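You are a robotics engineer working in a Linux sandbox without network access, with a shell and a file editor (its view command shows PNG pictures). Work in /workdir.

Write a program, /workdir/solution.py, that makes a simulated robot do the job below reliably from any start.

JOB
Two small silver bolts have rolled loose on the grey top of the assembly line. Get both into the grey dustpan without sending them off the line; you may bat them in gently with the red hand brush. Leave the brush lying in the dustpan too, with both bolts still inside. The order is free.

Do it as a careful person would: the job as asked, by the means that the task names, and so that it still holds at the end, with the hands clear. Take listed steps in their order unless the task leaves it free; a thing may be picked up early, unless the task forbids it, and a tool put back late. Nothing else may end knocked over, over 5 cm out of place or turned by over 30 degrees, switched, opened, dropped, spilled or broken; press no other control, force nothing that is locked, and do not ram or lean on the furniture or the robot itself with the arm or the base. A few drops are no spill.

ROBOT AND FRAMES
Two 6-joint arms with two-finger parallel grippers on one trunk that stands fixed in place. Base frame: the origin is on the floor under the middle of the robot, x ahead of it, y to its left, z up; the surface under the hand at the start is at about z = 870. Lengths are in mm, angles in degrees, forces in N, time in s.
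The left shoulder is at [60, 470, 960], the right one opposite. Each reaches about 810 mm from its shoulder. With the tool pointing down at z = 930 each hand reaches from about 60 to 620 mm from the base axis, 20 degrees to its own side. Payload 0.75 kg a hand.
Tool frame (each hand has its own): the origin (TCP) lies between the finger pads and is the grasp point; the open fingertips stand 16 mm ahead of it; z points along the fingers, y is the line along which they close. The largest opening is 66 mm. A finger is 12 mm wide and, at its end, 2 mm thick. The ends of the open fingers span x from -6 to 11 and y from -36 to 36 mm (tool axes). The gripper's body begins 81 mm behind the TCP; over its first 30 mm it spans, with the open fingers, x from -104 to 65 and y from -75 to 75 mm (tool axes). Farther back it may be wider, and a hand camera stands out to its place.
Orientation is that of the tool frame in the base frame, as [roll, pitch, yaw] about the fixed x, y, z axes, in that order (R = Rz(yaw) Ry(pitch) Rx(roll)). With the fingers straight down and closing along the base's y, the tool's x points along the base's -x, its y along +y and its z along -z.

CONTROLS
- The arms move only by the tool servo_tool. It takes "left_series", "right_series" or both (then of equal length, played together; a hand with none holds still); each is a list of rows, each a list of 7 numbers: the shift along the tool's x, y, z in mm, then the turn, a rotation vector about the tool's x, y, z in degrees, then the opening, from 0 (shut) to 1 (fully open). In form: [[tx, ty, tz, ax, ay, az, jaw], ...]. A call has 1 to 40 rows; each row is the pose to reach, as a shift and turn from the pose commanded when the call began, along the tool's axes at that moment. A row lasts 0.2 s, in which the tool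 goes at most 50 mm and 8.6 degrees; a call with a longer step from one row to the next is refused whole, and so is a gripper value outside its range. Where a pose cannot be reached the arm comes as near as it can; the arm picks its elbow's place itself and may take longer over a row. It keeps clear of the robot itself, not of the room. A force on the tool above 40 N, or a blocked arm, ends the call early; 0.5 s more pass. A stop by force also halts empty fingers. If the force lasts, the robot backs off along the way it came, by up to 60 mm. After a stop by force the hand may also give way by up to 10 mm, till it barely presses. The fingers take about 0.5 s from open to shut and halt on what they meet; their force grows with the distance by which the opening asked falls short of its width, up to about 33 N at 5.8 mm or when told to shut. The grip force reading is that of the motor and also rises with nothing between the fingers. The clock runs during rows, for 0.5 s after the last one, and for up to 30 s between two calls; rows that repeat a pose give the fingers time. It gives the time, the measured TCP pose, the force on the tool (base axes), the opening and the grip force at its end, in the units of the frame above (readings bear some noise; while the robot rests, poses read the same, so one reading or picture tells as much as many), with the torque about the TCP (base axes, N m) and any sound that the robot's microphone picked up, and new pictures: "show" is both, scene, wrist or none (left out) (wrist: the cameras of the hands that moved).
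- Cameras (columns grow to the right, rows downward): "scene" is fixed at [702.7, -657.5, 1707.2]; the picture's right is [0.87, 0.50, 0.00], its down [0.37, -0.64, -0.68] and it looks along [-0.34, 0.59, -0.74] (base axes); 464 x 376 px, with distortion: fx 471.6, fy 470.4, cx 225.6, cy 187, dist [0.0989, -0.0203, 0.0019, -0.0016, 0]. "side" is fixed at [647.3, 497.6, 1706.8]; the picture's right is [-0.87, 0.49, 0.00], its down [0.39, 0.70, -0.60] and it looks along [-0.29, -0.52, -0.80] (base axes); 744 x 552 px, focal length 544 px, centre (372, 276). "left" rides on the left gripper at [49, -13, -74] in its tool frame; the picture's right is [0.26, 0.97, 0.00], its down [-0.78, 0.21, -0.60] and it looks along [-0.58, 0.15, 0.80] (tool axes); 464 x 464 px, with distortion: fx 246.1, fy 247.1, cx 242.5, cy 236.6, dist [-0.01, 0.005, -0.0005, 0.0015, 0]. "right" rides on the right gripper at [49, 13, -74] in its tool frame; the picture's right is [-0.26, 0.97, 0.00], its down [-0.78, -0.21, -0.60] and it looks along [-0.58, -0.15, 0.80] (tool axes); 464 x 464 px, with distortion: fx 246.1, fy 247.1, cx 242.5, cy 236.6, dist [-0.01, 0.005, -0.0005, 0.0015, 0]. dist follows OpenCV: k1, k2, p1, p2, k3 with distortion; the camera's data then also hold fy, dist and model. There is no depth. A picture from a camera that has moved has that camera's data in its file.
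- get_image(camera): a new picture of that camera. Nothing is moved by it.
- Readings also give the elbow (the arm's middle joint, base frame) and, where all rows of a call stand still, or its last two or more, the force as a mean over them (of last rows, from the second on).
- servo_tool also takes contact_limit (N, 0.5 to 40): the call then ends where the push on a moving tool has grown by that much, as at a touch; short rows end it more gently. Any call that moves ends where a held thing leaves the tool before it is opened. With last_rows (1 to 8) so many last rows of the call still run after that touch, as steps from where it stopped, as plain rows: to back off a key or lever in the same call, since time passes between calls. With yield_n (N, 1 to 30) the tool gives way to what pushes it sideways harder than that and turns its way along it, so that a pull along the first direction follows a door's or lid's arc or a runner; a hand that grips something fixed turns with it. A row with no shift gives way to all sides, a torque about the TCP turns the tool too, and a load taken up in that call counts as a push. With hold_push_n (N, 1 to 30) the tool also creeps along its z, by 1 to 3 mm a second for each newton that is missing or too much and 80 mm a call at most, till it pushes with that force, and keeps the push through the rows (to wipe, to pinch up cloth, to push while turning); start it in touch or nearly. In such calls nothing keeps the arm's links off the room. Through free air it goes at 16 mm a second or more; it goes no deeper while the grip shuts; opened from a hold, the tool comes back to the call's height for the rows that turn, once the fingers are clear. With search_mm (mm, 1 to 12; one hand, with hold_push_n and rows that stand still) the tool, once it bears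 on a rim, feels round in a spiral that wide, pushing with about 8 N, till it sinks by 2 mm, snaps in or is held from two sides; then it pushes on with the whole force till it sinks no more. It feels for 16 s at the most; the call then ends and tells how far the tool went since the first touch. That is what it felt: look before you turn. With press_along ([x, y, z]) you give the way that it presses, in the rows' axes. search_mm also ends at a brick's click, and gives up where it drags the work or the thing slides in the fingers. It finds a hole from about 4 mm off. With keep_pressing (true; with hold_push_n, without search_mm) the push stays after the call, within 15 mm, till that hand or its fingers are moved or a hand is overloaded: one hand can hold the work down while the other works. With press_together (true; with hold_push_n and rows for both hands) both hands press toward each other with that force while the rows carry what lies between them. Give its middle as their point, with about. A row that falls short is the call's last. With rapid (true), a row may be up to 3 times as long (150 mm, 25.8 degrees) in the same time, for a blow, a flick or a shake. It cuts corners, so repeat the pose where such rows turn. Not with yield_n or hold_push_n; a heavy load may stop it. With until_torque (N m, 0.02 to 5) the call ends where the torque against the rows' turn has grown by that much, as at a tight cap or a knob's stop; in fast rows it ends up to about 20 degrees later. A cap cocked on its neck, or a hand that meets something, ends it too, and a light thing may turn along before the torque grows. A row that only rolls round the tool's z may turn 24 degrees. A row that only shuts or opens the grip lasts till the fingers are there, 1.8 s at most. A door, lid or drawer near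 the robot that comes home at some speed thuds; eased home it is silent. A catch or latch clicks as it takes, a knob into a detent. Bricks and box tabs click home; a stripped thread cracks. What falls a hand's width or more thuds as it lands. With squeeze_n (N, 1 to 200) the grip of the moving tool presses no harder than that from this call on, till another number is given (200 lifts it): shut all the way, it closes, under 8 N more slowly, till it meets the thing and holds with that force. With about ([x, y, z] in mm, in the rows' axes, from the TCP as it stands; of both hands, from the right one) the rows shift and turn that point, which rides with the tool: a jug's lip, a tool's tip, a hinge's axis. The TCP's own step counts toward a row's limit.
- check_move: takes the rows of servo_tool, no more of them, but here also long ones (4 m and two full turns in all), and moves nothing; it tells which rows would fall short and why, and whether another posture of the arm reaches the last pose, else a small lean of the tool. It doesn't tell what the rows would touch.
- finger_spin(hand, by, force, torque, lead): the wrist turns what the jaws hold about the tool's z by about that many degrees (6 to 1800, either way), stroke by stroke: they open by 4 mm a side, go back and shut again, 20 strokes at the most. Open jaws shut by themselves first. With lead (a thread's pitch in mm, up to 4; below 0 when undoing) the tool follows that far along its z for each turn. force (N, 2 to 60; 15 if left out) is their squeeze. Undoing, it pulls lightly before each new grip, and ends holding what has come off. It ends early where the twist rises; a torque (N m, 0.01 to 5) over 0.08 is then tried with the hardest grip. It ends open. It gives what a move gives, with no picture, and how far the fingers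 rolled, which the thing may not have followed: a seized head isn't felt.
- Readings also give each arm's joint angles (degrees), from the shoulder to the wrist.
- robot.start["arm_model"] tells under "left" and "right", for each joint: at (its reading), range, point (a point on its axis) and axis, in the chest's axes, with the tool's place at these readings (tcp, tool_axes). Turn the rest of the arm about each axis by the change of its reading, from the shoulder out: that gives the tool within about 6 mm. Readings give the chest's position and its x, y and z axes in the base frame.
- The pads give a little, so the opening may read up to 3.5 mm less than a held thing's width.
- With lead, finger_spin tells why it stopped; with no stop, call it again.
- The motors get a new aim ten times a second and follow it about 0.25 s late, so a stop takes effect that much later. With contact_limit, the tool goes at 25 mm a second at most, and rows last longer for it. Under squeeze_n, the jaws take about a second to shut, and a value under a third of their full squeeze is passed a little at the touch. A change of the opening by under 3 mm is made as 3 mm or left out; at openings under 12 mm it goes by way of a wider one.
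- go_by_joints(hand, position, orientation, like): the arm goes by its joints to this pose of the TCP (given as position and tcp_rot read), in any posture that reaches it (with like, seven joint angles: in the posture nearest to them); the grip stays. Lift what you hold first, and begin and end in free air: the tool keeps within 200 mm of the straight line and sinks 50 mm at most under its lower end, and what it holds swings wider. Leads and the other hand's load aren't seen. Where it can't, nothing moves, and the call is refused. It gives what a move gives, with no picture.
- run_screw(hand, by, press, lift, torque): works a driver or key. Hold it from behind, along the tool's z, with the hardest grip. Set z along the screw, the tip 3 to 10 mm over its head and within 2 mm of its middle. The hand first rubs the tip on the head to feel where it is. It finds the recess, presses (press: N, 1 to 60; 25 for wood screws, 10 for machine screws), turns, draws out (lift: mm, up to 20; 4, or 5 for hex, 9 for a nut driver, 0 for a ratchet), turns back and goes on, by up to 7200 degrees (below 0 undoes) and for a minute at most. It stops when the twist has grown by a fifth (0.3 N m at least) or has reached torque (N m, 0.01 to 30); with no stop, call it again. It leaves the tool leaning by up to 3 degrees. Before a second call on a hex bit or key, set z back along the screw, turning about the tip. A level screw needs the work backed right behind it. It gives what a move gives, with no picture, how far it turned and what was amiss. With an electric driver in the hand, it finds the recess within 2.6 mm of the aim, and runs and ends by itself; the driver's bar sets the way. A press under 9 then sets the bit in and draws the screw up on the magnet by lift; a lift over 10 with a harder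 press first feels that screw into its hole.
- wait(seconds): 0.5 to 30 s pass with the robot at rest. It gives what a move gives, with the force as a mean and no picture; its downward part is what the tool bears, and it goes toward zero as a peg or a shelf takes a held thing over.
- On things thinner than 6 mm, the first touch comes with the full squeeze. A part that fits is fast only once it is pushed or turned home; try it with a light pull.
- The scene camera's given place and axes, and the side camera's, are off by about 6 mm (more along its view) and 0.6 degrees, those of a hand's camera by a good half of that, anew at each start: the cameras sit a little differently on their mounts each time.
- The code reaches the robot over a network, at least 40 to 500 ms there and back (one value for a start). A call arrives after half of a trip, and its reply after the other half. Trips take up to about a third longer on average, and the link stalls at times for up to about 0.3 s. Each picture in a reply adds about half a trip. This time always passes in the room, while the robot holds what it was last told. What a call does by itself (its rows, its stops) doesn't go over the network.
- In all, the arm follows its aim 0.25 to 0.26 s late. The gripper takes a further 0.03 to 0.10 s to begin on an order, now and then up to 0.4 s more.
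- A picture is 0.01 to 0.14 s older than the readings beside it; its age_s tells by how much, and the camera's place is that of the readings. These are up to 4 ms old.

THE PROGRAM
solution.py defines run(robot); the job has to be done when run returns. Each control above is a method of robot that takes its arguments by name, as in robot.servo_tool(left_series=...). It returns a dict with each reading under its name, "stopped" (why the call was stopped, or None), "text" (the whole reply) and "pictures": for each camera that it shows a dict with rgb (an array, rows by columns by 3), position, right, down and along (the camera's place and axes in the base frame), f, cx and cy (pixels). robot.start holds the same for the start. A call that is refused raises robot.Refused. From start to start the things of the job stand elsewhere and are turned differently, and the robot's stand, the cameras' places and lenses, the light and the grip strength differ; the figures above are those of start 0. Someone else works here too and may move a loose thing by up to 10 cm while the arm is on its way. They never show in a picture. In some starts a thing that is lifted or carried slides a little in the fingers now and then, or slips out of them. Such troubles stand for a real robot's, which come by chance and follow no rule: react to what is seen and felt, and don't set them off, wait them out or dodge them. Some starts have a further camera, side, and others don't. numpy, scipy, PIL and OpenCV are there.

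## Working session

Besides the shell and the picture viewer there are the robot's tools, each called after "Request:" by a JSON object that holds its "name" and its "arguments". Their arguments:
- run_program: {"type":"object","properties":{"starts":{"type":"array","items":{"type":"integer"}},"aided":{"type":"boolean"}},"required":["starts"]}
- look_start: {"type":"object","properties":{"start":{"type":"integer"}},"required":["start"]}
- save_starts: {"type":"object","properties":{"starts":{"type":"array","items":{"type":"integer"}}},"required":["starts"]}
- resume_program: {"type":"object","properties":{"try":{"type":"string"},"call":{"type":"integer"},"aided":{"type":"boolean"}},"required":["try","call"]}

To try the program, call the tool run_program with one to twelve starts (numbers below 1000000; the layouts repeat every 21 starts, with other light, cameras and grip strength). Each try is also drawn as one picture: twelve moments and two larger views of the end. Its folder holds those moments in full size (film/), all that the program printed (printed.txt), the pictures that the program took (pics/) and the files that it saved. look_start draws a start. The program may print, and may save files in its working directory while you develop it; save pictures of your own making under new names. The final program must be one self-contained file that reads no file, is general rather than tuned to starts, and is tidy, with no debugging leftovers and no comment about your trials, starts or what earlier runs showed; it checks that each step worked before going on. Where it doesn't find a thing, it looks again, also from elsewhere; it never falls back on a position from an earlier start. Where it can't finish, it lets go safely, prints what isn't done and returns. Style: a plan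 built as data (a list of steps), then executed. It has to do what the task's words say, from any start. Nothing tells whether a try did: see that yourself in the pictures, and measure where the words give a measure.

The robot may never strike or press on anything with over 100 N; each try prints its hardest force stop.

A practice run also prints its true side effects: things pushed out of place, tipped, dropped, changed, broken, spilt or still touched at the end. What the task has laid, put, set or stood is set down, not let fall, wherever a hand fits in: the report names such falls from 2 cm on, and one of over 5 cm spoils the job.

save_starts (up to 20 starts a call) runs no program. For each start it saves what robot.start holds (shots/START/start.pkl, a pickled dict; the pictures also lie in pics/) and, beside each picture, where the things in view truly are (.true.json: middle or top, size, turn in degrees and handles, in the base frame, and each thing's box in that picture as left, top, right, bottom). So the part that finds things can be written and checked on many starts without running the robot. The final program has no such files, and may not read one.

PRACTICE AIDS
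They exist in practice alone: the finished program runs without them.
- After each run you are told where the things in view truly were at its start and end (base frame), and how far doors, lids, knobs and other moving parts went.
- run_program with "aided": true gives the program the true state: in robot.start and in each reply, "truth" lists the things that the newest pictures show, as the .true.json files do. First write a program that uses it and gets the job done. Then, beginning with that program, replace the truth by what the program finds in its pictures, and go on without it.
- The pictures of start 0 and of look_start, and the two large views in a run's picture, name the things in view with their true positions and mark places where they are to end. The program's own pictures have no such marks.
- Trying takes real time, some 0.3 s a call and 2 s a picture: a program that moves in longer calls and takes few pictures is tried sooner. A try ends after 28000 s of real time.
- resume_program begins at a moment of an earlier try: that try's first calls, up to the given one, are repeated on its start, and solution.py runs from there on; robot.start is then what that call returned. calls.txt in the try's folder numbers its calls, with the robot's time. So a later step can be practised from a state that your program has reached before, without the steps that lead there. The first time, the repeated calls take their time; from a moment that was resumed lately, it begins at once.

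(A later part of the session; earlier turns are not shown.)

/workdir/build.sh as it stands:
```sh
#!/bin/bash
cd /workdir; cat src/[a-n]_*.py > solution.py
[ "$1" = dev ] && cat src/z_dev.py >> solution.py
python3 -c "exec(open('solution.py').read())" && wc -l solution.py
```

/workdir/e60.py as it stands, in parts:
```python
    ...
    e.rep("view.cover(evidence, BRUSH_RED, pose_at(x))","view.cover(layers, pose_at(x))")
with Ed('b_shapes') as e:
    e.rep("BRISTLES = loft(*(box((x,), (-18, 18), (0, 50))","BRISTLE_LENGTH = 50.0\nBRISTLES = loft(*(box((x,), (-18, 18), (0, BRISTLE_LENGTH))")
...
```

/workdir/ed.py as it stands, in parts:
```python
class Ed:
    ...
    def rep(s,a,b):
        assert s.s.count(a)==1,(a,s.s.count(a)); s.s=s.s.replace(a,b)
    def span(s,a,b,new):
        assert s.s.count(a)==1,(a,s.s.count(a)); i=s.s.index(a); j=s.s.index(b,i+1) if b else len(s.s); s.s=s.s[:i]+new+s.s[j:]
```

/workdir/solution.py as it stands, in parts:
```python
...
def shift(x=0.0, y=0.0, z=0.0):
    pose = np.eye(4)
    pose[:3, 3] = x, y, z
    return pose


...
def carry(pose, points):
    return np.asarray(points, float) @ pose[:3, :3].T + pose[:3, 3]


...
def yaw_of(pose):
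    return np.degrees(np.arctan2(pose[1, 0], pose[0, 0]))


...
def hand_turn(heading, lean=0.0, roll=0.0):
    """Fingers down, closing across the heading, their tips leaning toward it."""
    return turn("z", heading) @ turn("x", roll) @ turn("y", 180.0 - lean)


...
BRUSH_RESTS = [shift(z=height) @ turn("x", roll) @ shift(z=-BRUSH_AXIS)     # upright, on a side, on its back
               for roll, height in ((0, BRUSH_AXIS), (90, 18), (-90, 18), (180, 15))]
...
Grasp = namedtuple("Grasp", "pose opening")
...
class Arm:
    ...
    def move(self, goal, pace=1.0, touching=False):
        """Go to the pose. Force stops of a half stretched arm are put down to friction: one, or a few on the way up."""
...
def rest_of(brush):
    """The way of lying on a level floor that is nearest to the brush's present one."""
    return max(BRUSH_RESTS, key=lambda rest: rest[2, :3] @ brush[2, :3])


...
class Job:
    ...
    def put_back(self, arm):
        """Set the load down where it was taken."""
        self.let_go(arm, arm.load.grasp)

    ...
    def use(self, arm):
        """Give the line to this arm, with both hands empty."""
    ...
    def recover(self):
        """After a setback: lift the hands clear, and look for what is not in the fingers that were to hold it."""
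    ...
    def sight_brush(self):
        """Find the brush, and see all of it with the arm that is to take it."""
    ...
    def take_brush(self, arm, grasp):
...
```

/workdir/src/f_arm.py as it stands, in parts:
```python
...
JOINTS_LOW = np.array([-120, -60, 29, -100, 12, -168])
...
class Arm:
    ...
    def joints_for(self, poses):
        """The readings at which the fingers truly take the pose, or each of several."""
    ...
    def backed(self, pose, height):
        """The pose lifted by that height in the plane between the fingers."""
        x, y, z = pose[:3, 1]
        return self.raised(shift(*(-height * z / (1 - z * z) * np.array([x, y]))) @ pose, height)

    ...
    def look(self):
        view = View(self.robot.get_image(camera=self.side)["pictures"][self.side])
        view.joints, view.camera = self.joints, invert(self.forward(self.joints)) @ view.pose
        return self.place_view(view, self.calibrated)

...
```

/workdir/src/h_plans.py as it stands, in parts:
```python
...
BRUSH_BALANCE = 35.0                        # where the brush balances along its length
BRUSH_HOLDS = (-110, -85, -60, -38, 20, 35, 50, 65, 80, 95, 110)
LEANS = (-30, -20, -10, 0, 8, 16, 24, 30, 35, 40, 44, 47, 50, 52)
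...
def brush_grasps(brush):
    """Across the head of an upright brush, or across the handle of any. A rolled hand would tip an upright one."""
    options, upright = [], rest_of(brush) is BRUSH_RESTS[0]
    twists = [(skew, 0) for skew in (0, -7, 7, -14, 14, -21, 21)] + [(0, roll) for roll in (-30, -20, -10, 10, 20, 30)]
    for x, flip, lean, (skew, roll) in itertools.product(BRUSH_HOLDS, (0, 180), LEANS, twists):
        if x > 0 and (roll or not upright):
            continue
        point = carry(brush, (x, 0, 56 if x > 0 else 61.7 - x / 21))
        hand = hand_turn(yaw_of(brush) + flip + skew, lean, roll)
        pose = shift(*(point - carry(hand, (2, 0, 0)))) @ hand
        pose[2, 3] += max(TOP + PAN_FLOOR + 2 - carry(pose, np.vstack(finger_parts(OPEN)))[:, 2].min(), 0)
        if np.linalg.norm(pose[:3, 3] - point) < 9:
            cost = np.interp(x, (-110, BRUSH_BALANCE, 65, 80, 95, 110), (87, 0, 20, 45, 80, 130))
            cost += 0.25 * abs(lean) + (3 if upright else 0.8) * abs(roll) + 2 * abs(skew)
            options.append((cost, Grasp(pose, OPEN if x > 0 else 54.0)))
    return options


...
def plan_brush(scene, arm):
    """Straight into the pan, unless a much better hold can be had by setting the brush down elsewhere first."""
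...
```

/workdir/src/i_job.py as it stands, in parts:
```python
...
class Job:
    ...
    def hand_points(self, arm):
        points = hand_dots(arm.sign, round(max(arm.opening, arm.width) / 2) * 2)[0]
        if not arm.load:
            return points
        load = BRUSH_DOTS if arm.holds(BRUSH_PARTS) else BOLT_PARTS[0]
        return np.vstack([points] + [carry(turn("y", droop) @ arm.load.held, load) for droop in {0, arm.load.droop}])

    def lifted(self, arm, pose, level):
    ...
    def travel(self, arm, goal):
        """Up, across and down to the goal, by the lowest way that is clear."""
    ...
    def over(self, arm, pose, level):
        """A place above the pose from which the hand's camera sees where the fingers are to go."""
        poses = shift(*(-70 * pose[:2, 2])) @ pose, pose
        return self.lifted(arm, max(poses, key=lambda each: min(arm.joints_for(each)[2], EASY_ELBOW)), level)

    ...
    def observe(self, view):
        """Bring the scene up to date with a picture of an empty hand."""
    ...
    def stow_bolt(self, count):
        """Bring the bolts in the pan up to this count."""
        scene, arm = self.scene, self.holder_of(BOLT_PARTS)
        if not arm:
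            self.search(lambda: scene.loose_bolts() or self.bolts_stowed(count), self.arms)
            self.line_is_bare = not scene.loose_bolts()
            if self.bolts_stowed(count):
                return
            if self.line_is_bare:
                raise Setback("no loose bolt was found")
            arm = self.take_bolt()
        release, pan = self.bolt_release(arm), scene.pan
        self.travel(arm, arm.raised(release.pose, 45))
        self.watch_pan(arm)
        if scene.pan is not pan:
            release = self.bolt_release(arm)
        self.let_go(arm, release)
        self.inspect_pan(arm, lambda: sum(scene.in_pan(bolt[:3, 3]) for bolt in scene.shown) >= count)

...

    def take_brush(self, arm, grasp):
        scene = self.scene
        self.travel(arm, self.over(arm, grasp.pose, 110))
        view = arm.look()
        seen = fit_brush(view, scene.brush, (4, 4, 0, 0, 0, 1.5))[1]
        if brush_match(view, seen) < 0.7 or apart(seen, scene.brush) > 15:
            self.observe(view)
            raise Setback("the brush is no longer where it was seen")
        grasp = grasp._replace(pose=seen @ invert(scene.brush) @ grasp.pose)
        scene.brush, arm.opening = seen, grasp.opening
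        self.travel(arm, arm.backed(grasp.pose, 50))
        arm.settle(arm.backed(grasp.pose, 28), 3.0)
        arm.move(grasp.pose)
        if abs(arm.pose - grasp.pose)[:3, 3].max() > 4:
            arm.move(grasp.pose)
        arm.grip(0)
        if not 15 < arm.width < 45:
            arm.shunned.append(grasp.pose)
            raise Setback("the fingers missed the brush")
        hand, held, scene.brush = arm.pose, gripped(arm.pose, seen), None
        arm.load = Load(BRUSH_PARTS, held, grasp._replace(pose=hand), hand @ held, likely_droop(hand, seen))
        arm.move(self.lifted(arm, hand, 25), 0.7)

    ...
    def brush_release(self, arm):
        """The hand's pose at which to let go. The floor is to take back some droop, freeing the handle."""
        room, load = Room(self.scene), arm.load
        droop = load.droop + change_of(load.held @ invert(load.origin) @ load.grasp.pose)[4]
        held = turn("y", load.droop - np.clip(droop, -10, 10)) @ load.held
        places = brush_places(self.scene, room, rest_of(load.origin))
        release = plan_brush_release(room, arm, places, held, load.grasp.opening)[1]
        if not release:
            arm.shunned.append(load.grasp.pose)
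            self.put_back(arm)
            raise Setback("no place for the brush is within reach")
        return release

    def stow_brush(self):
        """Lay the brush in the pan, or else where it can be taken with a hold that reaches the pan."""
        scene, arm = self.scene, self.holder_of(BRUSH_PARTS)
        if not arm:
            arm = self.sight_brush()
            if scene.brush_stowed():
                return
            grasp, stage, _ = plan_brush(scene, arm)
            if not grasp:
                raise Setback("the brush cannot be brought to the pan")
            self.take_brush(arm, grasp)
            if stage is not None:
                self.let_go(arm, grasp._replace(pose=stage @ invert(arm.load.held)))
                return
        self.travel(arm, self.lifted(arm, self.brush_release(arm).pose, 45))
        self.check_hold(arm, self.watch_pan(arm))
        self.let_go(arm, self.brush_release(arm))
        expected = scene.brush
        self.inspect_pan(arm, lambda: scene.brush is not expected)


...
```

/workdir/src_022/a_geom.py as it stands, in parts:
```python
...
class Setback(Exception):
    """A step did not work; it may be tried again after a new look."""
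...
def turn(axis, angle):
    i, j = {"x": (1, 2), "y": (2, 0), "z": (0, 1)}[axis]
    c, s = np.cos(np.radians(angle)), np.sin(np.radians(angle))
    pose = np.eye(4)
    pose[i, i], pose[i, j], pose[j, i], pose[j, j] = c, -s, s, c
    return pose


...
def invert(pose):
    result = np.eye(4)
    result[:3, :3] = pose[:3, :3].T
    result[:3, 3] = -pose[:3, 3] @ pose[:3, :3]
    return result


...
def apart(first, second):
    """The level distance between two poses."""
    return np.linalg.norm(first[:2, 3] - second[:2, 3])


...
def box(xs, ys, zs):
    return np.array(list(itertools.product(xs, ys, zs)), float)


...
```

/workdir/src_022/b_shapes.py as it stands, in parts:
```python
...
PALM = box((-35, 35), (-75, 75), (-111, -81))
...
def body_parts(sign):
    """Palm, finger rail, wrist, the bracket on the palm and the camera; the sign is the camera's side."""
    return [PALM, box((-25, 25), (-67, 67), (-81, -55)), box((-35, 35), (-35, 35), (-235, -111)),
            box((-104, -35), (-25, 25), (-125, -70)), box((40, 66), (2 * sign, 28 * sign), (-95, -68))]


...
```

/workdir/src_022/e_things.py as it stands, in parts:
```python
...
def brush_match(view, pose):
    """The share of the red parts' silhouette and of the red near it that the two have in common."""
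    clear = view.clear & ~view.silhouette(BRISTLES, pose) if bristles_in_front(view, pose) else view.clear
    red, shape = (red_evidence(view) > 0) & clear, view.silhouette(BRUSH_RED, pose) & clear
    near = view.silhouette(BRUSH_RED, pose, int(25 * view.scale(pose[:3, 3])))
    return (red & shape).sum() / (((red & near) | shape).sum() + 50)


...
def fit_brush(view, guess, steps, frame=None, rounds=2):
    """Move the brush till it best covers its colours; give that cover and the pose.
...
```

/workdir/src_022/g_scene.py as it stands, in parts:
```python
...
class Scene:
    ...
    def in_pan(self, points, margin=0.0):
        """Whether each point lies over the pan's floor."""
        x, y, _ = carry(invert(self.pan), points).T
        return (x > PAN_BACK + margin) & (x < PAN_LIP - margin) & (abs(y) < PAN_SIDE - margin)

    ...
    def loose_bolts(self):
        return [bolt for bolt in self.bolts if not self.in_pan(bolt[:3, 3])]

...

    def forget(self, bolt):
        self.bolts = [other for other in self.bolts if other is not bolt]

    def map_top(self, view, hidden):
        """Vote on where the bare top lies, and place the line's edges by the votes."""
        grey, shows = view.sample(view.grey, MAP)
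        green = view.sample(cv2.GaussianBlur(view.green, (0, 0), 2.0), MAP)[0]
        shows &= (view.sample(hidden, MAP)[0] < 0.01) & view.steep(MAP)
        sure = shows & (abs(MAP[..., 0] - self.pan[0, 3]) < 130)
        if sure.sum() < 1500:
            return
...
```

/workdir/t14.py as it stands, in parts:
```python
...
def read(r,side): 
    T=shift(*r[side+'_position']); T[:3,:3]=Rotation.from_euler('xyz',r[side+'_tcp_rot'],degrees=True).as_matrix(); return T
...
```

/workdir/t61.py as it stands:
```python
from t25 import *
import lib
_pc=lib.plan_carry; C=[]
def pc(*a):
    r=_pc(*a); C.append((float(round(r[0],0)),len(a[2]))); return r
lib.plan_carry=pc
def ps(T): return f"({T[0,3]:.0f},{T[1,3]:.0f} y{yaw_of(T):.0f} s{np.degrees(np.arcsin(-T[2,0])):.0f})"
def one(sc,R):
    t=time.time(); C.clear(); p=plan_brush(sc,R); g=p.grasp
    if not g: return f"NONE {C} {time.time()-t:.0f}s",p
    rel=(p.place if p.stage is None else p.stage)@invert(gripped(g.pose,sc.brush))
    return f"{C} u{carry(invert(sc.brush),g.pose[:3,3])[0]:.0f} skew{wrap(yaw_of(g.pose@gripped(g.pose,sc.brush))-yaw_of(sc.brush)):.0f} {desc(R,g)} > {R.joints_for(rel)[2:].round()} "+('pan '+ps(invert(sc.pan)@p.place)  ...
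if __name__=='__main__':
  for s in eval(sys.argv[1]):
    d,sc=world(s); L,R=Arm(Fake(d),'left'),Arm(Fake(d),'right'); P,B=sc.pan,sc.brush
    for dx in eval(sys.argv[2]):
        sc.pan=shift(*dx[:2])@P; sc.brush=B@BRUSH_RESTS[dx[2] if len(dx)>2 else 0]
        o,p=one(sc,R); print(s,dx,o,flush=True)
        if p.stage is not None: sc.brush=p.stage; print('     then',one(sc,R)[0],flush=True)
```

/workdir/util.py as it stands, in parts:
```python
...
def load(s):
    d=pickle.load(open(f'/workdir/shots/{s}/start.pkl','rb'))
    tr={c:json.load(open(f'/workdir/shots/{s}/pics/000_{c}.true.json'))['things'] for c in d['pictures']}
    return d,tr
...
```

```bash
cd /workdir; cat src/x7.py; echo ------; cat src/x5.py; echo -----; head -48 src/xbase.py; echo; cat t25.py; cat lib.py; cat ed.py
```

```text
def run(robot):
    global RATE,RELIEF
    arm=Arm(robot,'left'); np.set_printoptions(suppress=True,precision=1); arm.opening=0
    S=[]; call=arm.call
    def c2(control,**k):
        el=arm.joints[2]; sh=arm.joints[1]
        try: call(control,**k)
        except Setback as e:
            t=str(e); n=len(k.get('left_series',[]))
            S.append(f"{tag}:{t.split('row ')[1].split()[0] if 'row ' in t else 'e'}/{n}@{el:.0f}{'u' if arm.joints[1]<sh else 'd'}"); raise
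    arm.call=c2; tag='i'; arm.align()
    G=arm.pose_at(np.array([-24,60,33,12,34,-18.])); N=arm.pose_at(np.array([-30,30,62,5,50,-5.]))
    arm.move(N); print('z',G[2,3]-TOP)
    for RATE,RELIEF in ((4.5,((.5,0),(.9,.6))),(3,((.5,0),(.9,.6))),(4.5,((.5,0),(.7,.2))),(4.5,((0,0),(.5,0),(.9,.9)))):
        S.clear(); E=[]; lo=[]
        for k in range(6):
            try:
                tag='in'; arm.move(arm.raised(G,50)); lo.append(arm.joints[2])
                tag='set'; arm.settle(arm.raised(G,14),2.0); E.append(apart(arm.pose,G))
                tag='dn'; arm.move(G,touching=True); E.append(apart(arm.pose,G)); arm.ease(); arm.grip(0)
                tag='up'; arm.move(arm.raised(arm.pose,70),0.7); lo.append(arm.joints[2])
                tag='out'; arm.move(N,0.7)
            except Setback as e: S.append('FAIL'); arm.align()
        print(RATE,RELIEF,S,'err',np.reshape(E[:len(E)//2*2],(-1,2)).mean(0),'el',np.mean(lo).round(1),min(lo),'lags',arm.lags[:,2])
------
def run(robot):
    arm=Arm(robot,'right'); np.set_printoptions(suppress=True,precision=2); arm.opening=0
    def rep(tag):
        r=arm.reading; F=np.array(r['right_force']); w=carry(arm.pose,(0,0,-HAND))-arm.shoulder; w/=np.linalg.norm(w)
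        print(tag,'q',arm.joints[[1,2]],'lag',(arm.joints-arm.command)[[1,2]],'Fr %.0f Fz %.0f'%(F@w,F[2]),'z %.0f'%(arm.pose[2,3]-TOP),(r['stopped'] or '')[:18])
    def gj(c):
        pose=arm.forward(c)
        try:
            arm.call("go_by_joints", hand='right', position=pose[:3, 3].tolist(),orientation=Rotation.from_matrix(pose[:3, :3]).as_euler("xyz", degrees=True).tolist(),like=np.insert(c*arm.mirror,2,0).tolist()); arm.command=c
        except Setback as e: print('  gj stop')
    def sv(d,n,tag):
        c0=arm.command; c=c0+[0,d[0],d[1],0,-d[0]-d[1],0]; s=(1-np.cos(np.pi*np.arange(1,n+1)/n))/2
        try: arm.play(np.vstack([c0+np.outer(s,c-c0),c]))
        except Setback as e: pass
        rep(tag+str(d)+str(n))
    def Q(sh,el): return np.array([45,sh,el,0,130-sh-el,0.])
    gj(Q(25,60)); gj(Q(25,42)); rep('s')
    for el in (42,32):
        for de,n in ((-1,6),(-1,25),(0,12),(-3,12)):
            gj(Q(38,el-4)); gj(Q(48,el)); rep('at')
            sv((-2.5,-1),3,'  load'); sv((-7,de),n,'  up')
-----
import pickle, time
import numpy as np, cv2
from scipy.spatial.transform import Rotation as Rot

def rotz(a): return Rot.from_euler('z', a, degrees=True).as_matrix()
def roty(a): return Rot.from_euler('y', a, degrees=True).as_matrix()
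DOWN = np.diag([-1., 1., -1.])
def tool(heading, tilt=0.): return rotz(heading) @ roty(-tilt) @ DOWN
LOG=[]
class Arm:
    def __init__(s, robot, side):
        s.robot, s.side = robot, side
        s.r = robot.start
        s.cp, s.cR = s.p.copy(), s.R.copy()
        s.jaw = 1.
        s.sh = np.array(robot.start['arm_model'][side]['point'][1])+np.array(robot.start['chest position'])
    @property
    def p(s): return np.array(s.r[s.side+'_position'], float)
    @property
    def R(s): return Rot.from_euler('xyz', s.r[s.side+'_tcp_rot'], degrees=True).as_matrix()
    def radial(s,p): return np.degrees(np.arctan2(p[1]-s.sh[1],p[0]-s.sh[0]))
    def go(s, p, R, jaw=None, step=30., show='none', hold=0, tag='', **kw):
        if jaw is not None: s.jaw = jaw
        d = s.cR.T @ (np.array(p,float)-s.cp); w = Rot.from_matrix(s.cR.T@R).as_rotvec(degrees=True)
        n = int(min(40-hold,max(1,np.ceil(max(np.linalg.norm(d)/step, np.linalg.norm(w)/5.2)*1.0))))
        u = (1-np.cos(np.pi*np.arange(1,n+1)/n))/2
        rows=[[*map(float,d*a),*map(float,w*a),s.jaw] for a in u]; rows+= [rows[-1]]*hold
        if show!='none': kw['show']=show
        s.r = s.robot.servo_tool(**{s.side+'_series':rows}, **kw)
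        s.cp, s.cR = np.array(p,float), R
        e=s.p-s.cp; er=Rot.from_matrix(s.R@s.cR.T).as_rotvec(degrees=True)
        print(f"{s.side} {tag} t={s.r['time_s']} cmd={np.round(s.cp)} err={np.round(e,1)} rot={np.round(er,1)} F={s.r[s.side+'_force']} w={s.r[s.side+'_grip_width']} q={s.r[s.side+'_joint angles']} stop={s.r['stopped']}")
        LOG.append(dict(side=s.side,tag=tag,cp=s.cp,cR=s.cR,r=s.r))
        return s.r
def thing(robot,name): return [t for t in robot.start['truth'] if t['name']==name]
def save(): pickle.dump(LOG,open('log.pkl','wb'))
A_,B_,C_,OFF=305.85,300.,200.,11.23
def ik(p,R,sh,side):
    W=np.asarray(p,float)-C_*R[:,2]-sh; h=np.degrees(np.arctan2(W[1],W[0])); r=np.hypot(W[0],W[1])
    c=(W@W-A_**2-B_**2)/(2*A_*B_)
    if c>np.cos(np.radians(16)): return None
    b=np.arccos(c); al=np.arctan2(r,W[2])-np.arctan2(B_*np.sin(b),A_+B_*np.cos(b))
    M=(rotz(h)@roty(np.degrees(al+b))).T@R; e=Rot.from_matrix(M).as_euler('ZYZ',degrees=True); s=1 if side=='right' else -1
    return np.array([s*h,np.degrees(al)-OFF,np.degrees(b)+OFF,s*e[0],e[1],s*e[2]])
def fk(q,sh,side):
    s=1 if side=='right' else -1
    H=rotz(s*q[0]); F=H@roty(q[1]+q[2]); R=F@rotz(s*q[3])@roty(q[4])@rotz(s*q[5])
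    return sh+A_*(H@roty(q[1]+OFF))[:,2]+B_*F[:,2]+C_*R[:,2],R

from lib import *
class Fake:
    def __init__(s,start): s.start=start
NEAR={}
def world(s):
    d,tr=load(s); al=lambda n:[tpose(t) for t in max((named(t,n) for t in tr.values()),key=len)]
    sc=Scene(); sc.pan=al('dustpan')[0]; sc.brush=al('hand brush')[0]; sc.bolts=al('terminal bolt')
    # line edges from fixed views
    for c in('scene','side'):
        v=View(d['pictures'][c]); v.steep=lambda g:np.ones(g.shape[:2],bool); sc.map_top(v,v.silhouette(PAN_WALLS+[PAN_BASE],sc.pan,4)|v.silhouette(BRUSH_PARTS,sc.brush,4))
    sc.far=max(sc.far,sc.near+487); sc.other_votes*=0
    return d,sc
def desc(A,g):
    T=g.pose; return f'lean {np.degrees(np.arccos(-T[2,2])):.0f} roll {np.degrees(np.arcsin(T[2,1])):.0f} q {np.round(A.joints_for(T)[2:]).astype(int)}'
if __name__=='__main__':
  for s in eval(sys.argv[1]):
    d,sc=world(s); L,R=Arm(Fake(d),'left'),Arm(Fake(d),'right'); t=time.time()
    c,g,pl=plan_brush(sc,R); print(s,'edges',sc.near,sc.far,'pan',sc.pan[:2,3].round(),round(yaw_of(sc.pan)),'| brush',round(c,0),g and (desc(R,g),round(carry(invert(sc.brush),g.pose[:3,3])[0]),(invert(sc.pan)@pl)[:2,3].round(),round(yaw_of(invert(sc.pan)@pl))),round(time.time()-t,1))
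    for b in list(sc.bolts):
        t=time.time(); c,g=plan_bolt_grasp(sc,L,b); o=f'     bolt {b[:2,3]} {c:.0f} '
        if g:
            o+=desc(L,g)+f' skew {abs(wrap(np.degrees(np.arctan2(g.pose[1,1],g.pose[0,1]))+90-yaw_of(b),180)):.0f} {time.time()-t:.1f}s'; t=time.time()
            L.reading=dict(d,**{'left_joint angles':np.insert(L.joints_for(g.pose)*L.mirror,2,0),'left_grip_width':8}); L.load=Load(BOLT_PARTS,invert(g.pose)@b,g,b)
            sc.bolts=[x for x in sc.bolts if x is not b]; c,r=plan_bolt_release(sc,L,pl); o+=f' -> {c:.0f} '
            if r: p=carry(r.pose,BOLT_GRIP); o+=desc(L,r)+f' {carry(invert(sc.pan),p).round()} {time.time()-t:.1f}s'; sc.bolts.append(on_top(*p[:2],0))
        print(o)
import glob,pickle,json,time,sys
for f in sorted(glob.glob('/workdir/src/[a-n]_*.py')): exec(compile(open(f).read(),f,'exec'))
from util import load,grid
np.set_printoptions(suppress=True,precision=1,linewidth=170)
def tpose(t):
    T=on_top(*t['centre'][:2],t['yaw'])
    return T@shift(41.8) if t['name']=='dustpan' else T
def named(th,n): return [t for t in th if t['name']==n]
def err(T,G): return np.r_[T[:2,3]-G[:2,3],wrap(yaw_of(T)-yaw_of(G))]
def pic(view):
    r=view.red; g=view.green; m=view.grey
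    # invert channels
    G=m+2*g/3; R=G+r; B=3*m-G-R
    return np.clip(np.exp(np.dstack([B,G,R]))-10,0,255).astype(np.uint8)
def drawparts(im,view,parts,pose,col=(0,0,255),k=1):
    for o in view.outlines(parts,pose): cv2.polylines(im,[np.round(((o+.5)*k-.5)*16).astype(np.int32)],True,col,1,cv2.LINE_AA,4)
class Ed:
    def __init__(s,name): s.p='/workdir/src/'+name+'.py'; s.s=open(s.p).read()
    def __enter__(s): return s
    def __exit__(s,t,*a):
        if t is None: open(s.p,'w').write(s.s)
    def rep(s,a,b):
        assert s.s.count(a)==1,(a,s.s.count(a)); s.s=s.s.replace(a,b)
    def span(s,a,b,new):
        assert s.s.count(a)==1,(a,s.s.count(a)); i=s.s.index(a); j=s.s.index(b,i+1) if b else len(s.s); s.s=s.s[:i]+new+s.s[j:]
```

```bash
cd /workdir; cat src/a_geom.py | sed -n 1,106p; python3 - <<'E'
import json,glob
for s in range(21):
    T={}
    for f in glob.glob(f'/workdir/shots/{s}/pics/*.true.json'):
        d=json.load(open(f))
        for t in (d if isinstance(d,list) else d.get('things',[])):
            if t['name'] in('dustpan','hand brush'): T[t['name']]=([round(v) for v in t['centre'][:2]],round(t['yaw']))
    print(s,T)
E
```

```text
"""Put the two loose bolts, then the hand brush, into the dustpan.

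Each arm first measures its own joint offsets by looking at the dustpan. The
left hand picks the bolts up and sets them on the pan's floor; the right hand
lays the brush beside them. Lengths are in mm, angles in degrees, and poses are
4 x 4 matrices in the base frame.
"""
import contextlib
import copy
import functools
import itertools
from collections import namedtuple

import cv2
import numpy as np
from scipy import ndimage
from scipy.optimize import least_squares, minimize
from scipy.spatial.transform import Rotation

TOP = 870.0     # height of the line's top
OPEN = 66.0     # widest opening of a gripper


class Setback(Exception):
    """A step did not work; it may be tried again after a new look."""


# ---------------------------------------------------------------- geometry

def shift(x=0.0, y=0.0, z=0.0):
    pose = np.eye(4)
    pose[:3, 3] = x, y, z
    return pose


def turn(axis, angle):
    i, j = {"x": (1, 2), "y": (2, 0), "z": (0, 1)}[axis]
    c, s = np.cos(np.radians(angle)), np.sin(np.radians(angle))
    pose = np.eye(4)
    pose[i, i], pose[i, j], pose[j, i], pose[j, j] = c, -s, s, c
    return pose


def nudge(change):
    """The pose made of a shift and a rotation vector."""
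    pose = shift(*change[:3])
    pose[:3, :3] = cv2.Rodrigues(np.radians(np.asarray(change[3:], float)))[0]
    return pose


def change_of(pose):
    """The shift and the rotation vector of a pose."""
    return np.r_[pose[:3, 3], Rotation.from_matrix(pose[:3, :3]).as_rotvec(degrees=True)]


def invert(pose):
    result = np.eye(4)
    result[:3, :3] = pose[:3, :3].T
    result[:3, 3] = -pose[:3, 3] @ pose[:3, :3]
    return result


def carry(pose, points):
    return np.asarray(points, float) @ pose[:3, :3].T + pose[:3, 3]


def on_top(x, y, yaw):
    return shift(x, y, TOP) @ turn("z", yaw)


def yaw_of(pose):
    return np.degrees(np.arctan2(pose[1, 0], pose[0, 0]))


def apart(first, second):
    """The level distance between two poses."""
    return np.linalg.norm(first[:2, 3] - second[:2, 3])


def alike(first, second, distance):
    """Whether two poses on the top agree to that distance, at their origins and 200 mm from them."""
    return apart(first, second) < distance and np.radians(abs(wrap(yaw_of(first) - yaw_of(second)))) < distance / 200


def wrap(angle, period=360.0):
    return (angle + period / 2) % period - period / 2


def hand_turn(heading, lean=0.0, roll=0.0):
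    """Fingers down, closing across the heading, their tips leaning toward it."""
    return turn("z", heading) @ turn("x", roll) @ turn("y", 180.0 - lean)


def box(xs, ys, zs):
    return np.array(list(itertools.product(xs, ys, zs)), float)


def ring(x, y_radius, z_radius, z, corners=10):
    angle = np.arange(corners) * 2 * np.pi / corners
    return np.c_[np.full(corners, x), y_radius * np.cos(angle), z + z_radius * np.sin(angle)]


def loft(*sections):
    """The convex parts between cross-sections that follow one another."""
    return [np.vstack(pair) for pair in zip(sections, sections[1:])]

0 {'dustpan': ([560, -15], 85), 'hand brush': ([403, -360], 47)}
1 {'dustpan': ([534, -44], 9), 'hand brush': ([403, -323], -21)}
2 {'dustpan': ([524, -30], 5), 'hand brush': ([638, -286], 155)}
3 {'dustpan': ([520, -10], -2), 'hand brush': ([737, -257], -153)}
4 {'dustpan': ([496, 36], 4), 'hand brush': ([593, -245], -21)}
5 {'dustpan': ([452, 100], 0), 'hand brush': ([456, -169], 128)}
6 {'dustpan': ([602, 50], 0), 'hand brush': ([727, -170], 158)}
7 {'dustpan': ([559, 0], 176), 'hand brush': ([495, -335], -90)}
8 {'dustpan': ([552, 50], 0), 'hand brush': ([646, -208], 22)}
9 {'dustpan': ([609, 52], 164), 'hand brush': ([518, -289], 16)}
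10 {'dustpan': ([588, -13], -92), 'hand brush': ([425, -325], 26)}
11 {'dustpan': ([482, -61], -12), 'hand brush': ([634, -276], 175)}
12 {'dustpan': ([499, 71], -178), 'hand brush': ([508, -225], -14)}
13 {'dustpan': ([523, -10], -27), 'hand brush': ([542, -260], 1)}
14 {'dustpan': ([516, -4], -12), 'hand brush': ([329, -274], -30)}
15 {'dustpan': ([581, -61], 170), 'hand brush': ([395, -319], -28)}
16 {'dustpan': ([564, -15], -1), 'hand brush': ([563, -304], 155)}
17 {'dustpan': ([628, -18], 161), 'hand brush': ([553, -306], 165)}
18 {'dustpan': ([564, 65], -84), 'hand brush': ([390, -166], 5)}
19 {'dustpan': ([512, -40], -4), 'hand brush': ([566, -345], 100)}
20 {'dustpan': ([452, 0], 0), 'hand brush': ([596, -237], -145)}
```

```bash
cd /workdir; cp -r src src_028; cat > src/x8.py <<'E'

def run(robot):
    job = Job(robot); job.recover(); arm = job.right; scene = job.scene; job.use(arm)
    def truth():
        for cam in ('scene', 'left'):
            for t in robot.get_image(camera=cam).get('truth') or []:
                if t['name'] == 'hand brush': return t
        return dict(tilt=None, centre=[0, 0, 0], yaw=0)
    which = round(robot.start['left_position'][0]) % 2
    for u, lean in ((-60, 44), (-68, 50), (-60, 36), (-52, 38), (-68, 42), (-76, 52), (-45, 36), (-85, 52), (-60, 48), (-68, 54), (-38, 36)):
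        try:
            job.sight_brush(); brush = scene.brush
            if rest_of(brush) is not BRUSH_RESTS[0]: print('fallen'); break
            hand = hand_turn(yaw_of(brush), lean)
            pose = shift(*(carry(brush, (u, 0, 61.7 - u / 21)) - carry(hand, (2, 0, 0)))) @ hand
            t0 = truth()
            job.take_brush(arm, Grasp(pose, 54.0)); w = arm.width; g = arm.load.grasp.pose
            arm.move(shift(z=190) @ g, 0.7); t1 = truth()
            arm.move(shift(30, 80, 190) @ g, 0.7); arm.move(shift(z=190) @ g, 0.7); t2 = truth()
            arm.load = arm.load._replace(droop=0.0)
            job.put_back(arm); t3 = truth()
            print(u, lean, 'w', w, 'tilt', t1['tilt'], t2['tilt'], 'yaw', t0['yaw'], t2['yaw'], 'back', np.subtract(t3['centre'], t0['centre']).round(), t3['yaw'], t3['tilt'])
        except Setback as e:
            print(u, lean, e); job.recover()
E
cat src/[a-n]_*.py src/x8.py src/z_dev.py > solution.py; python3 -c "exec(open('solution.py').read())"; grep -o '"tilt[^,]*' shots/13/pics/*scene.true.json | head -3; python3 -c "
import json;print(json.load(open('/workdir/shots/13/pics/000_scene.true.json')))" | cut -c1-900
```

```text
"tilt": 4
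"tilt": 0
"tilt": 4
{'time_s': 0.0, 'things': [{'name': 'terminal bolt', 'centre': [446.0, 206.0, 875.0], 'size': [32.0, 14.0, 12.0], 'yaw': -53.0, 'tilt': 4, 'foot_top_z': [868.0, 882.0], 'box': [231, 243, 245, 252]}, {'name': 'dustpan', 'centre': [523.0, -10.0, 902.0], 'size': [343.0, 245.0, 64.0], 'yaw': -27.0, 'tilt': 0, 'foot_top_z': [870.0, 934.0], 'handles': [[417.0, 43.0, 919.0]], 'box': [104, 163, 246, 235]}, {'name': 'terminal bolt', 'centre': [731.0, 302.0, 875.0], 'size': [32.0, 14.0, 12.0], 'yaw': -88.0, 'tilt': 4, 'foot_top_z': [868.0, 882.0], 'box': [122, 304, 131, 319]}, {'name': 'hand brush', 'centre': [542.0, -260.0, 909.0], 'size': [284.0, 36.0, 78.0], 'yaw': 1.0, 'tilt': 0, 'foot_top_z': [870.0, 948.0], 'handles': [[458.0, -262.0, 933.0]], 'box': [102, 126, 197, 154]}]}
```

Request:
{"name": "run_program", "arguments": {"starts": [13,34], "aided": true}}

```text
start 13: the program ran to its end; ended at 583 s after 313 calls; force stops 0; side effects: none; picture: runs/029_start13/film.png
truly, at the start (base frame, mm): terminal bolt middle [446.0, 206.0, 875.0], turned -53.0 degrees; dustpan middle [523.0, -10.0, 902.0], turned -27.0 degrees; terminal bolt middle [731.0, 302.0, 875.0], turned -88.0 degrees; hand brush middle [542.0, -260.0, 909.0], turned 1.0 degrees
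truly, at the end (base frame, mm): terminal bolt middle [446.0, 206.0, 875.0], turned -53.0 degrees; dustpan middle [523.0, -10.0, 902.0], turned -27.0 degrees; terminal bolt middle [731.0, 302.0, 875.0], turned -88.0 degrees; hand brush middle [566.0, -245.0, 909.0], turned 5.0 degrees; wired breaker chassis middle [564.0, -518.0, 915.0], turned -91.0 degrees; wired breaker chassis middle [568.0, -636.0, 915.0], turned -91.0 degrees; wired breaker chassis middle [386.0, -636.0, 915.0], turned -89.0 degrees
-60 44 w 21.4 tilt 1 1 yaw 1.0 1.0 back [3. 1. 0.] 1.0 0
-68 50 w 21.4 tilt 1 1 yaw 1.0 0.0 back [2. 2. 0.] 1.0 0
-60 36 w 21.4 tilt 0 0 yaw 1.0 1.0 back [ 2. -1.  0.] 1.0 0
-52 38 w 21.4 tilt 1 1 yaw 1.0 1.0 back [2. 3. 0.] 1.0 0
-68 42 w 21.4 tilt 2 2 yaw 1.0 1.0 back [4. 3. 0.] 2.0 0
-76 52 w 21.4 tilt 0 1 yaw 2.0 2.0 back [1. 2. 0.] 2.0 0
-45 36 w 21.4 tilt 0 0 yaw 2.0 2.0 back [4. 0. 0.] 2.0 0
-85 52 w 21.4 tilt 2 3 yaw 2.0 3.0 back [3. 1. 0.] 3.0 0
-60 48 w 21.4 tilt 0 0 yaw 3.0 4.0 back [1. 2. 0.] 4.0 0
-68 54 w 21.4 tilt 0 0 yaw 4.0 4.0 back [0. 3. 0.] 5.0 0
-38 36 w 21.4 tilt 0 1 yaw 5.0 5.0 back [ 2. -1.  0.] 5.0 0
pics 27 cpu 18

start 34: the program ran to its end; ended at 599 s after 314 calls; force stops 0; side effects: none; picture: runs/029_start34/film.png
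truly, at the start (base frame, mm): terminal bolt middle [446.0, 206.0, 875.0], turned -53.0 degrees; dustpan middle [523.0, -10.0, 902.0], turned -27.0 degrees; terminal bolt middle [731.0, 302.0, 875.0], turned -88.0 degrees; hand brush middle [542.0, -260.0, 909.0], turned 1.0 degrees
truly, at the end (base frame, mm): terminal bolt middle [446.0, 206.0, 875.0], turned -53.0 degrees; dustpan middle [523.0, -10.0, 902.0], turned -27.0 degrees; terminal bolt middle [731.0, 302.0, 875.0], turned -88.0 degrees; hand brush middle [563.0, -224.0, 909.0], turned 11.0 degrees; wired breaker chassis middle [564.0, -518.0, 915.0], turned -91.0 degrees; wired breaker chassis middle [568.0, -636.0, 915.0], turned -91.0 degrees; wired breaker chassis middle [386.0, -636.0, 915.0], turned -89.0 degrees
-60 44 w 21.4 tilt 1 19 yaw 1.0 1.0 back [3. 6. 0.] 2.0 0
-68 50 w 21.4 tilt 1 15 yaw 2.0 2.0 back [4. 4. 0.] 3.0 0
-60 36 w 21.4 tilt 28 30 yaw 3.0 3.0 back [2. 0. 0.] 4.0 0
-52 38 w 21.4 tilt 24 24 yaw 4.0 5.0 back [3. 3. 0.] 5.0 0
-68 42 w 21.4 tilt 14 16 yaw 5.0 5.0 back [1. 3. 0.] 6.0 0
-76 52 w 21.4 tilt 3 4 yaw 6.0 6.0 back [1. 3. 0.] 7.0 0
-45 36 w 21.4 tilt 1 2 yaw 7.0 7.0 back [2. 3. 0.] 8.0 0
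-85 52 w 21.4 tilt 18 21 yaw 8.0 8.0 back [1. 4. 0.] 8.0 0
-60 48 w 21.4 tilt 17 17 yaw 8.0 10.0 back [0. 5. 0.] 10.0 0
-68 54 w 21.4 tilt 11 11 yaw 10.0 11.0 back [3. 4. 0.] 11.0 0
-38 36 w 21.4 tilt 0 1 yaw 11.0 11.0 back [1. 1. 0.] 11.0 0
pics 27 cpu 20
```

```bash
cd /workdir
cat > e70.py <<'E'
from ed import Ed
with Ed('b_shapes') as e:
    e.rep('''    return [PALM, box((-25, 25), (-67, 67), (-81, -55)), box((-35, 35), (-35, 35), (-235, -111)),
            box((-104, -35), (-25, 25), (-125, -70)), box((40, 66), (2 * sign, 28 * sign), (-95, -68))]
''','''    across = 2 * sign, 28 * sign
    return [PALM, box((-25, 25), (-67, 67), (-81, -55)), box((-35, 35), (-35, 35), (-235, -111)),
            box((-104, -35), (-25, 25), (-125, -70)),
            np.vstack([box((40, 66), across, (-95, -82)), box((60, 66), across, (-68,))])]
''')
with Ed('h_plans') as e:
    e.rep("(-110, -85, -60, -38, 20,","(-80, -64, -38, 20,")
    e.rep('''            cost = np.interp(x, (-110, BRUSH_BALANCE, 65, 80, 95, 110), (87, 0, 20, 45, 80, 130))
            cost += 0.25 * abs(lean) + (3 if upright else 0.8) * abs(roll) + 2 * abs(skew)
''','''            play = np.interp(x, (-64, -38), (65, 38)) - (-lean if flip else lean) if x < 0 else 0
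            cost = np.interp(x, (-80, BRUSH_BALANCE, 65, 80, 95, 110), (70, 0, 20, 45, 80, 150))
            cost += 0.25 * abs(lean) + (3 if upright else 0.8) * abs(roll) + 2 * abs(skew) + 1.5 * max(play - 20, 0)
''')
    e.rep('''    """Across the head of an upright brush, or across the handle of any. A rolled hand would tip an upright one."""
''','''    """Across the head of an upright brush, or across the handle of any.

    A rolled hand would tip an upright brush. One that is held by its handle may droop till that meets the hand's body.
    """
''')
with Ed('g_scene') as e:
    e.rep('''    def forget(self, bolt):
        self.bolts = [other for other in self.bolts if other is not bolt]
''','''    def forget(self, bolt):
        self.bolts = [other for other in self.bolts if other is not bolt]

    def shows_stowed(self, count):
        """Whether the last picture showed so many bolts in the pan; if it did, no others are believed to be there."""
        shown = [bolt for bolt in self.shown if self.in_pan(bolt[:3, 3])]
        if len(shown) >= count:
            self.bolts = self.loose_bolts() + shown
        return len(shown) >= count
''')
with Ed('i_job') as e:
    e.rep("lambda: sum(scene.in_pan(bolt[:3, 3]) for bolt in scene.shown) >= count)","lambda: scene.shows_stowed(count))")
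    e.rep('''        return np.vstack([points] + [carry(turn("y", droop) @ arm.load.held, load) for droop in {0, arm.load.droop}])
''','''        droops = {share * arm.load.droop for share in (0, 1, 2)}
        return np.vstack([points] + [carry(turn("y", droop) @ arm.load.held, load) for droop in droops])
''')
    e.span('''    def take_brush(self, arm, grasp):''','''        self.travel(arm, arm.backed(grasp.pose, 50))''','''    def brush_plan(self, arm):
        plan = plan_brush(self.scene, arm)
        if not plan.grasp:
            raise Setback("the brush cannot be brought to the pan")
        return plan

    def approach_brush(self, arm):
        """Plan the brush's way and correct that by a close look; plan anew where little reach is to spare."""
        scene, plan = self.scene, self.brush_plan(arm)
        self.travel(arm, self.over(arm, plan.grasp.pose, 110))
        view = arm.look()
        seen = fit_brush(view, scene.brush, (4, 4, 0, 0, 0, 1.5))[1]
        if brush_match(view, seen) < 0.7 or apart(seen, scene.brush) > 15:
            self.observe(view)
            raise Setback("the brush is no longer where it was seen")
        pose, scene.brush = seen @ invert(scene.brush) @ plan.grasp.pose, seen
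        if arm.joints_for(pose)[2] < JOINTS_LOW[2] + 6:
            return self.brush_plan(arm)
        return plan._replace(grasp=plan.grasp._replace(pose=pose))

    def take_brush(self, arm, grasp):
        scene, seen, arm.opening = self.scene, self.scene.brush, grasp.opening
''')
    e.rep('''            grasp, stage, _ = plan_brush(scene, arm)
            if not grasp:
                raise Setback("the brush cannot be brought to the pan")
''','''            grasp, stage, _ = self.approach_brush(arm)
''')
    e.rep('''        """The hand's pose at which to let go. The floor is to take back some droop, freeing the handle."""
''','''        """The hand's pose at which to let go. The floor is to take back the head's droop, or some of the handle's."""
''')
    e.rep('''        held = turn("y", load.droop - np.clip(droop, -10, 10)) @ load.held
''','''        by_handle = invert(load.held)[0, 3] < 0
        held = turn("y", load.droop - (droop if by_handle else np.clip(droop, -10, 10))) @ load.held
''')
E
python3 e70.py && ./build.sh dev && (timeout 550 python3 t61.py "[6]" "[(0,0),(30,0),(56,-8),(59,-23),(86,0),(100,0)]" | cut -c1-200)
```

```text
1826 solution.py
6 (0, 0) [(246.0, 415), (120.0, 531), (167.0, 415)] u64 skew7 lean 52 roll 0 q [ 37 -48  59  69] > [ 56. -47.  99. 115.] STAGE (504,-220 y120 s-0) 12s
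     then [(167.0, 415), (35.0, 538), (167.0, 415)] u-79 skew0 lean 44 roll 0 q [  51   40  100 -113] > [ 62.  11.  34. -16.] pan (-24,-24 y48 s-0) 17s
6 (30, 0) [(331.0, 415), (120.0, 542), (167.0, 415)] u64 skew7 lean 52 roll 0 q [ 37 -48  59  69] > [ 56. -47.  99. 115.] STAGE (504,-220 y120 s-0) 14s
     then [(167.0, 415), (35.0, 549), (167.0, 415)] u-79 skew0 lean 44 roll 0 q [  51   40  100 -113] > [ 51.  12.  40. -17.] pan (-24,-24 y48 s-0) 17s
6 (56, -8) [(inf, 456), (131.0, 530), (153.0, 456)] u64 skew7 lean 50 roll 0 q [ 34 -44  61  66] > [ 56. -46.  98. 114.] STAGE (504,-220 y120 s0) 11s
     then [(153.0, 456), (34.0, 533), (153.0, 456)] u-79 skew0 lean 47 roll 0 q [  51   43  101 -113] > [ 47.  16.  39. -22.] pan (-24,-24 y48 s-0) 17s
6 (59, -23) [(inf, 456), (160.0, 507), (153.0, 456)] u64 skew7 lean 50 roll 0 q [ 34 -44  61  66] > [ 56. -46.  98. 114.] STAGE (504,-220 y120 s0) 12s
     then [(153.0, 456), (34.0, 510), (153.0, 456)] u-79 skew0 lean 47 roll 0 q [  51   43  101 -113] > [ 50.  18.  37. -25.] pan (-24,-24 y48 s-0) 15s
6 (86, 0) [(inf, 447), (119.0, 549), (169.0, 447)] u64 skew7 lean 52 roll 0 q [ 37 -48  59  69] > [ 56. -47.  99. 115.] STAGE (504,-220 y120 s-0) 11s
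     then [(169.0, 447), (34.0, 552), (169.0, 447)] u-79 skew0 lean 47 roll 0 q [  51   43  101 -113] > [ 40.  19.  43. -26.] pan (-24,-60 y48 s-0) 16s
6 (100, 0) [(inf, 409), (119.0, 574), (186.0, 409)] u64 skew7 lean 52 roll 0 q [ 37 -48  59  69] > [ 56. -47.  99. 115.] STAGE (504,-220 y120 s-0) 11s
     then [(186.0, 409), (34.0, 575), (186.0, 409)] u-79 skew0 lean 44 roll 0 q [  51   40  100 -113] > [ 37.  17.  48. -25.] pan (-36,-72 y48 s-0) 16s
```

```bash
cd /workdir; timeout 570 python3 t61.py "[i for i in range(21) if i!=6]" "[(0,0)]" | cut -c1-170
```

```text
0 (0, 0) [(90.0, 314)] u22 skew0 lean 30 roll 0 q [126  30  36 -58] > [41. -7. 60. 15.] pan (-24,72 y-48 s0) 2s
1 (0, 0) [(59.0, 431)] u37 skew0 lean 30 roll 0 q [119 -34  44  74] > [ 40.  12.  62. -25.] pan (-24,-48 y48 s0) 2s
2 (0, 0) [(73.0, 444)] u33 skew0 lean 35 roll 0 q [ 71 -34  57  69] > [ 39.  19.  59. -35.] pan (24,24 y-120 s0) 2s
3 (0, 0) [(68.0, 439)] u48 skew0 lean 35 roll 0 q [ 54   9  48 -17] > [ 37.  13.  57. -24.] pan (36,36 y-120 s0) 1s
4 (0, 0) [(66.0, 443)] u37 skew0 lean 30 roll 0 q [ 60 -25  62  57] > [ 39.   5.  60. -11.] pan (-24,-72 y48 s0) 1s
5 (0, 0) [(94.0, 415)] u22 skew0 lean 30 roll 0 q [  72   30   82 -106] > [42. -2. 59.  3.] pan (-24,-72 y48 s-0) 3s
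7 (0, 0) [(47.0, 442)] u33 skew0 lean 30 roll 0 q [  93   32   70 -102] > [47. -1. 56.  3.] pan (-24,-24 y48 s-0) 1s
8 (0, 0) [(110.0, 439)] u36 skew-14 lean 44 roll 0 q [ 57 -23  38  33] > [ 39.   8.  44. -11.] pan (-24,-72 y48 s-0) 1s
9 (0, 0) [(91.0, 449)] u-36 skew0 lean 30 roll 0 q [112  -7  32  13] > [49. -3. 56.  5.] pan (36,36 y-120 s0) 2s
10 (0, 0) [(51.0, 257)] u37 skew0 lean 24 roll 0 q [114   3  37  -7] > [40. -5. 67. 12.] pan (36,-48 y120 s0) 1s
11 (0, 0) [(43.0, 436)] u33 skew-0 lean 24 roll 0 q [ 71 -14  56  35] > [ 51.   4.  62. -11.] pan (36,36 y-120 s0) 1s
12 (0, 0) [(53.0, 439)] u37 skew0 lean 24 roll 0 q [ 79 -20  57  55] > [ 40.   4.  67. -10.] pan (36,48 y-120 s-0) 1s
13 (0, 0) [(46.0, 443)] u37 skew0 lean 24 roll 0 q [ 77 -12  52  30] > [ 44. -10.  66.  24.] pan (-24,-60 y48 s-0) 1s
14 (0, 0) [(53.0, 433)] u37 skew0 lean 24 roll 0 q [120 -28  56  89] > [39. -2. 67.  6.] pan (-24,-60 y48 s-0) 1s
15 (0, 0) [(46.0, 437)] u37 skew0 lean 16 roll 0 q [111 -16  55  63] > [38.  2. 77. -9.] pan (36,36 y-120 s0) 1s
16 (0, 0) [(99.0, 442)] u63 skew0 lean 40 roll 0 q [101 -47  50  90] > [ 46.  11.  46. -17.] pan (48,12 y-132 s0) 3s
17 (0, 0) [(62.0, 441)] u48 skew0 lean 35 roll 0 q [105 -38  42  71] > [ 43. -10.  54.  18.] pan (-24,-12 y48 s-0) 2s
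18 (0, 0) [(75.0, 314)] u37 skew0 lean 30 roll 0 q [102 -29  44  61] > [41. -6. 60. 12.] pan (36,-72 y120 s0) 2s
19 (0, 0) [(51.0, 438)] u37 skew0 lean 24 roll 0 q [ 65  24  80 -95] > [41.  2. 66. -5.] pan (-24,-36 y48 s-0) 1s
20 (0, 0) [(53.0, 408)] u33 skew0 lean 30 roll 0 q [ 88  12  40 -22] > [ 44.  15.  61. -32.] pan (12,48 y-108 s0) 1s
```

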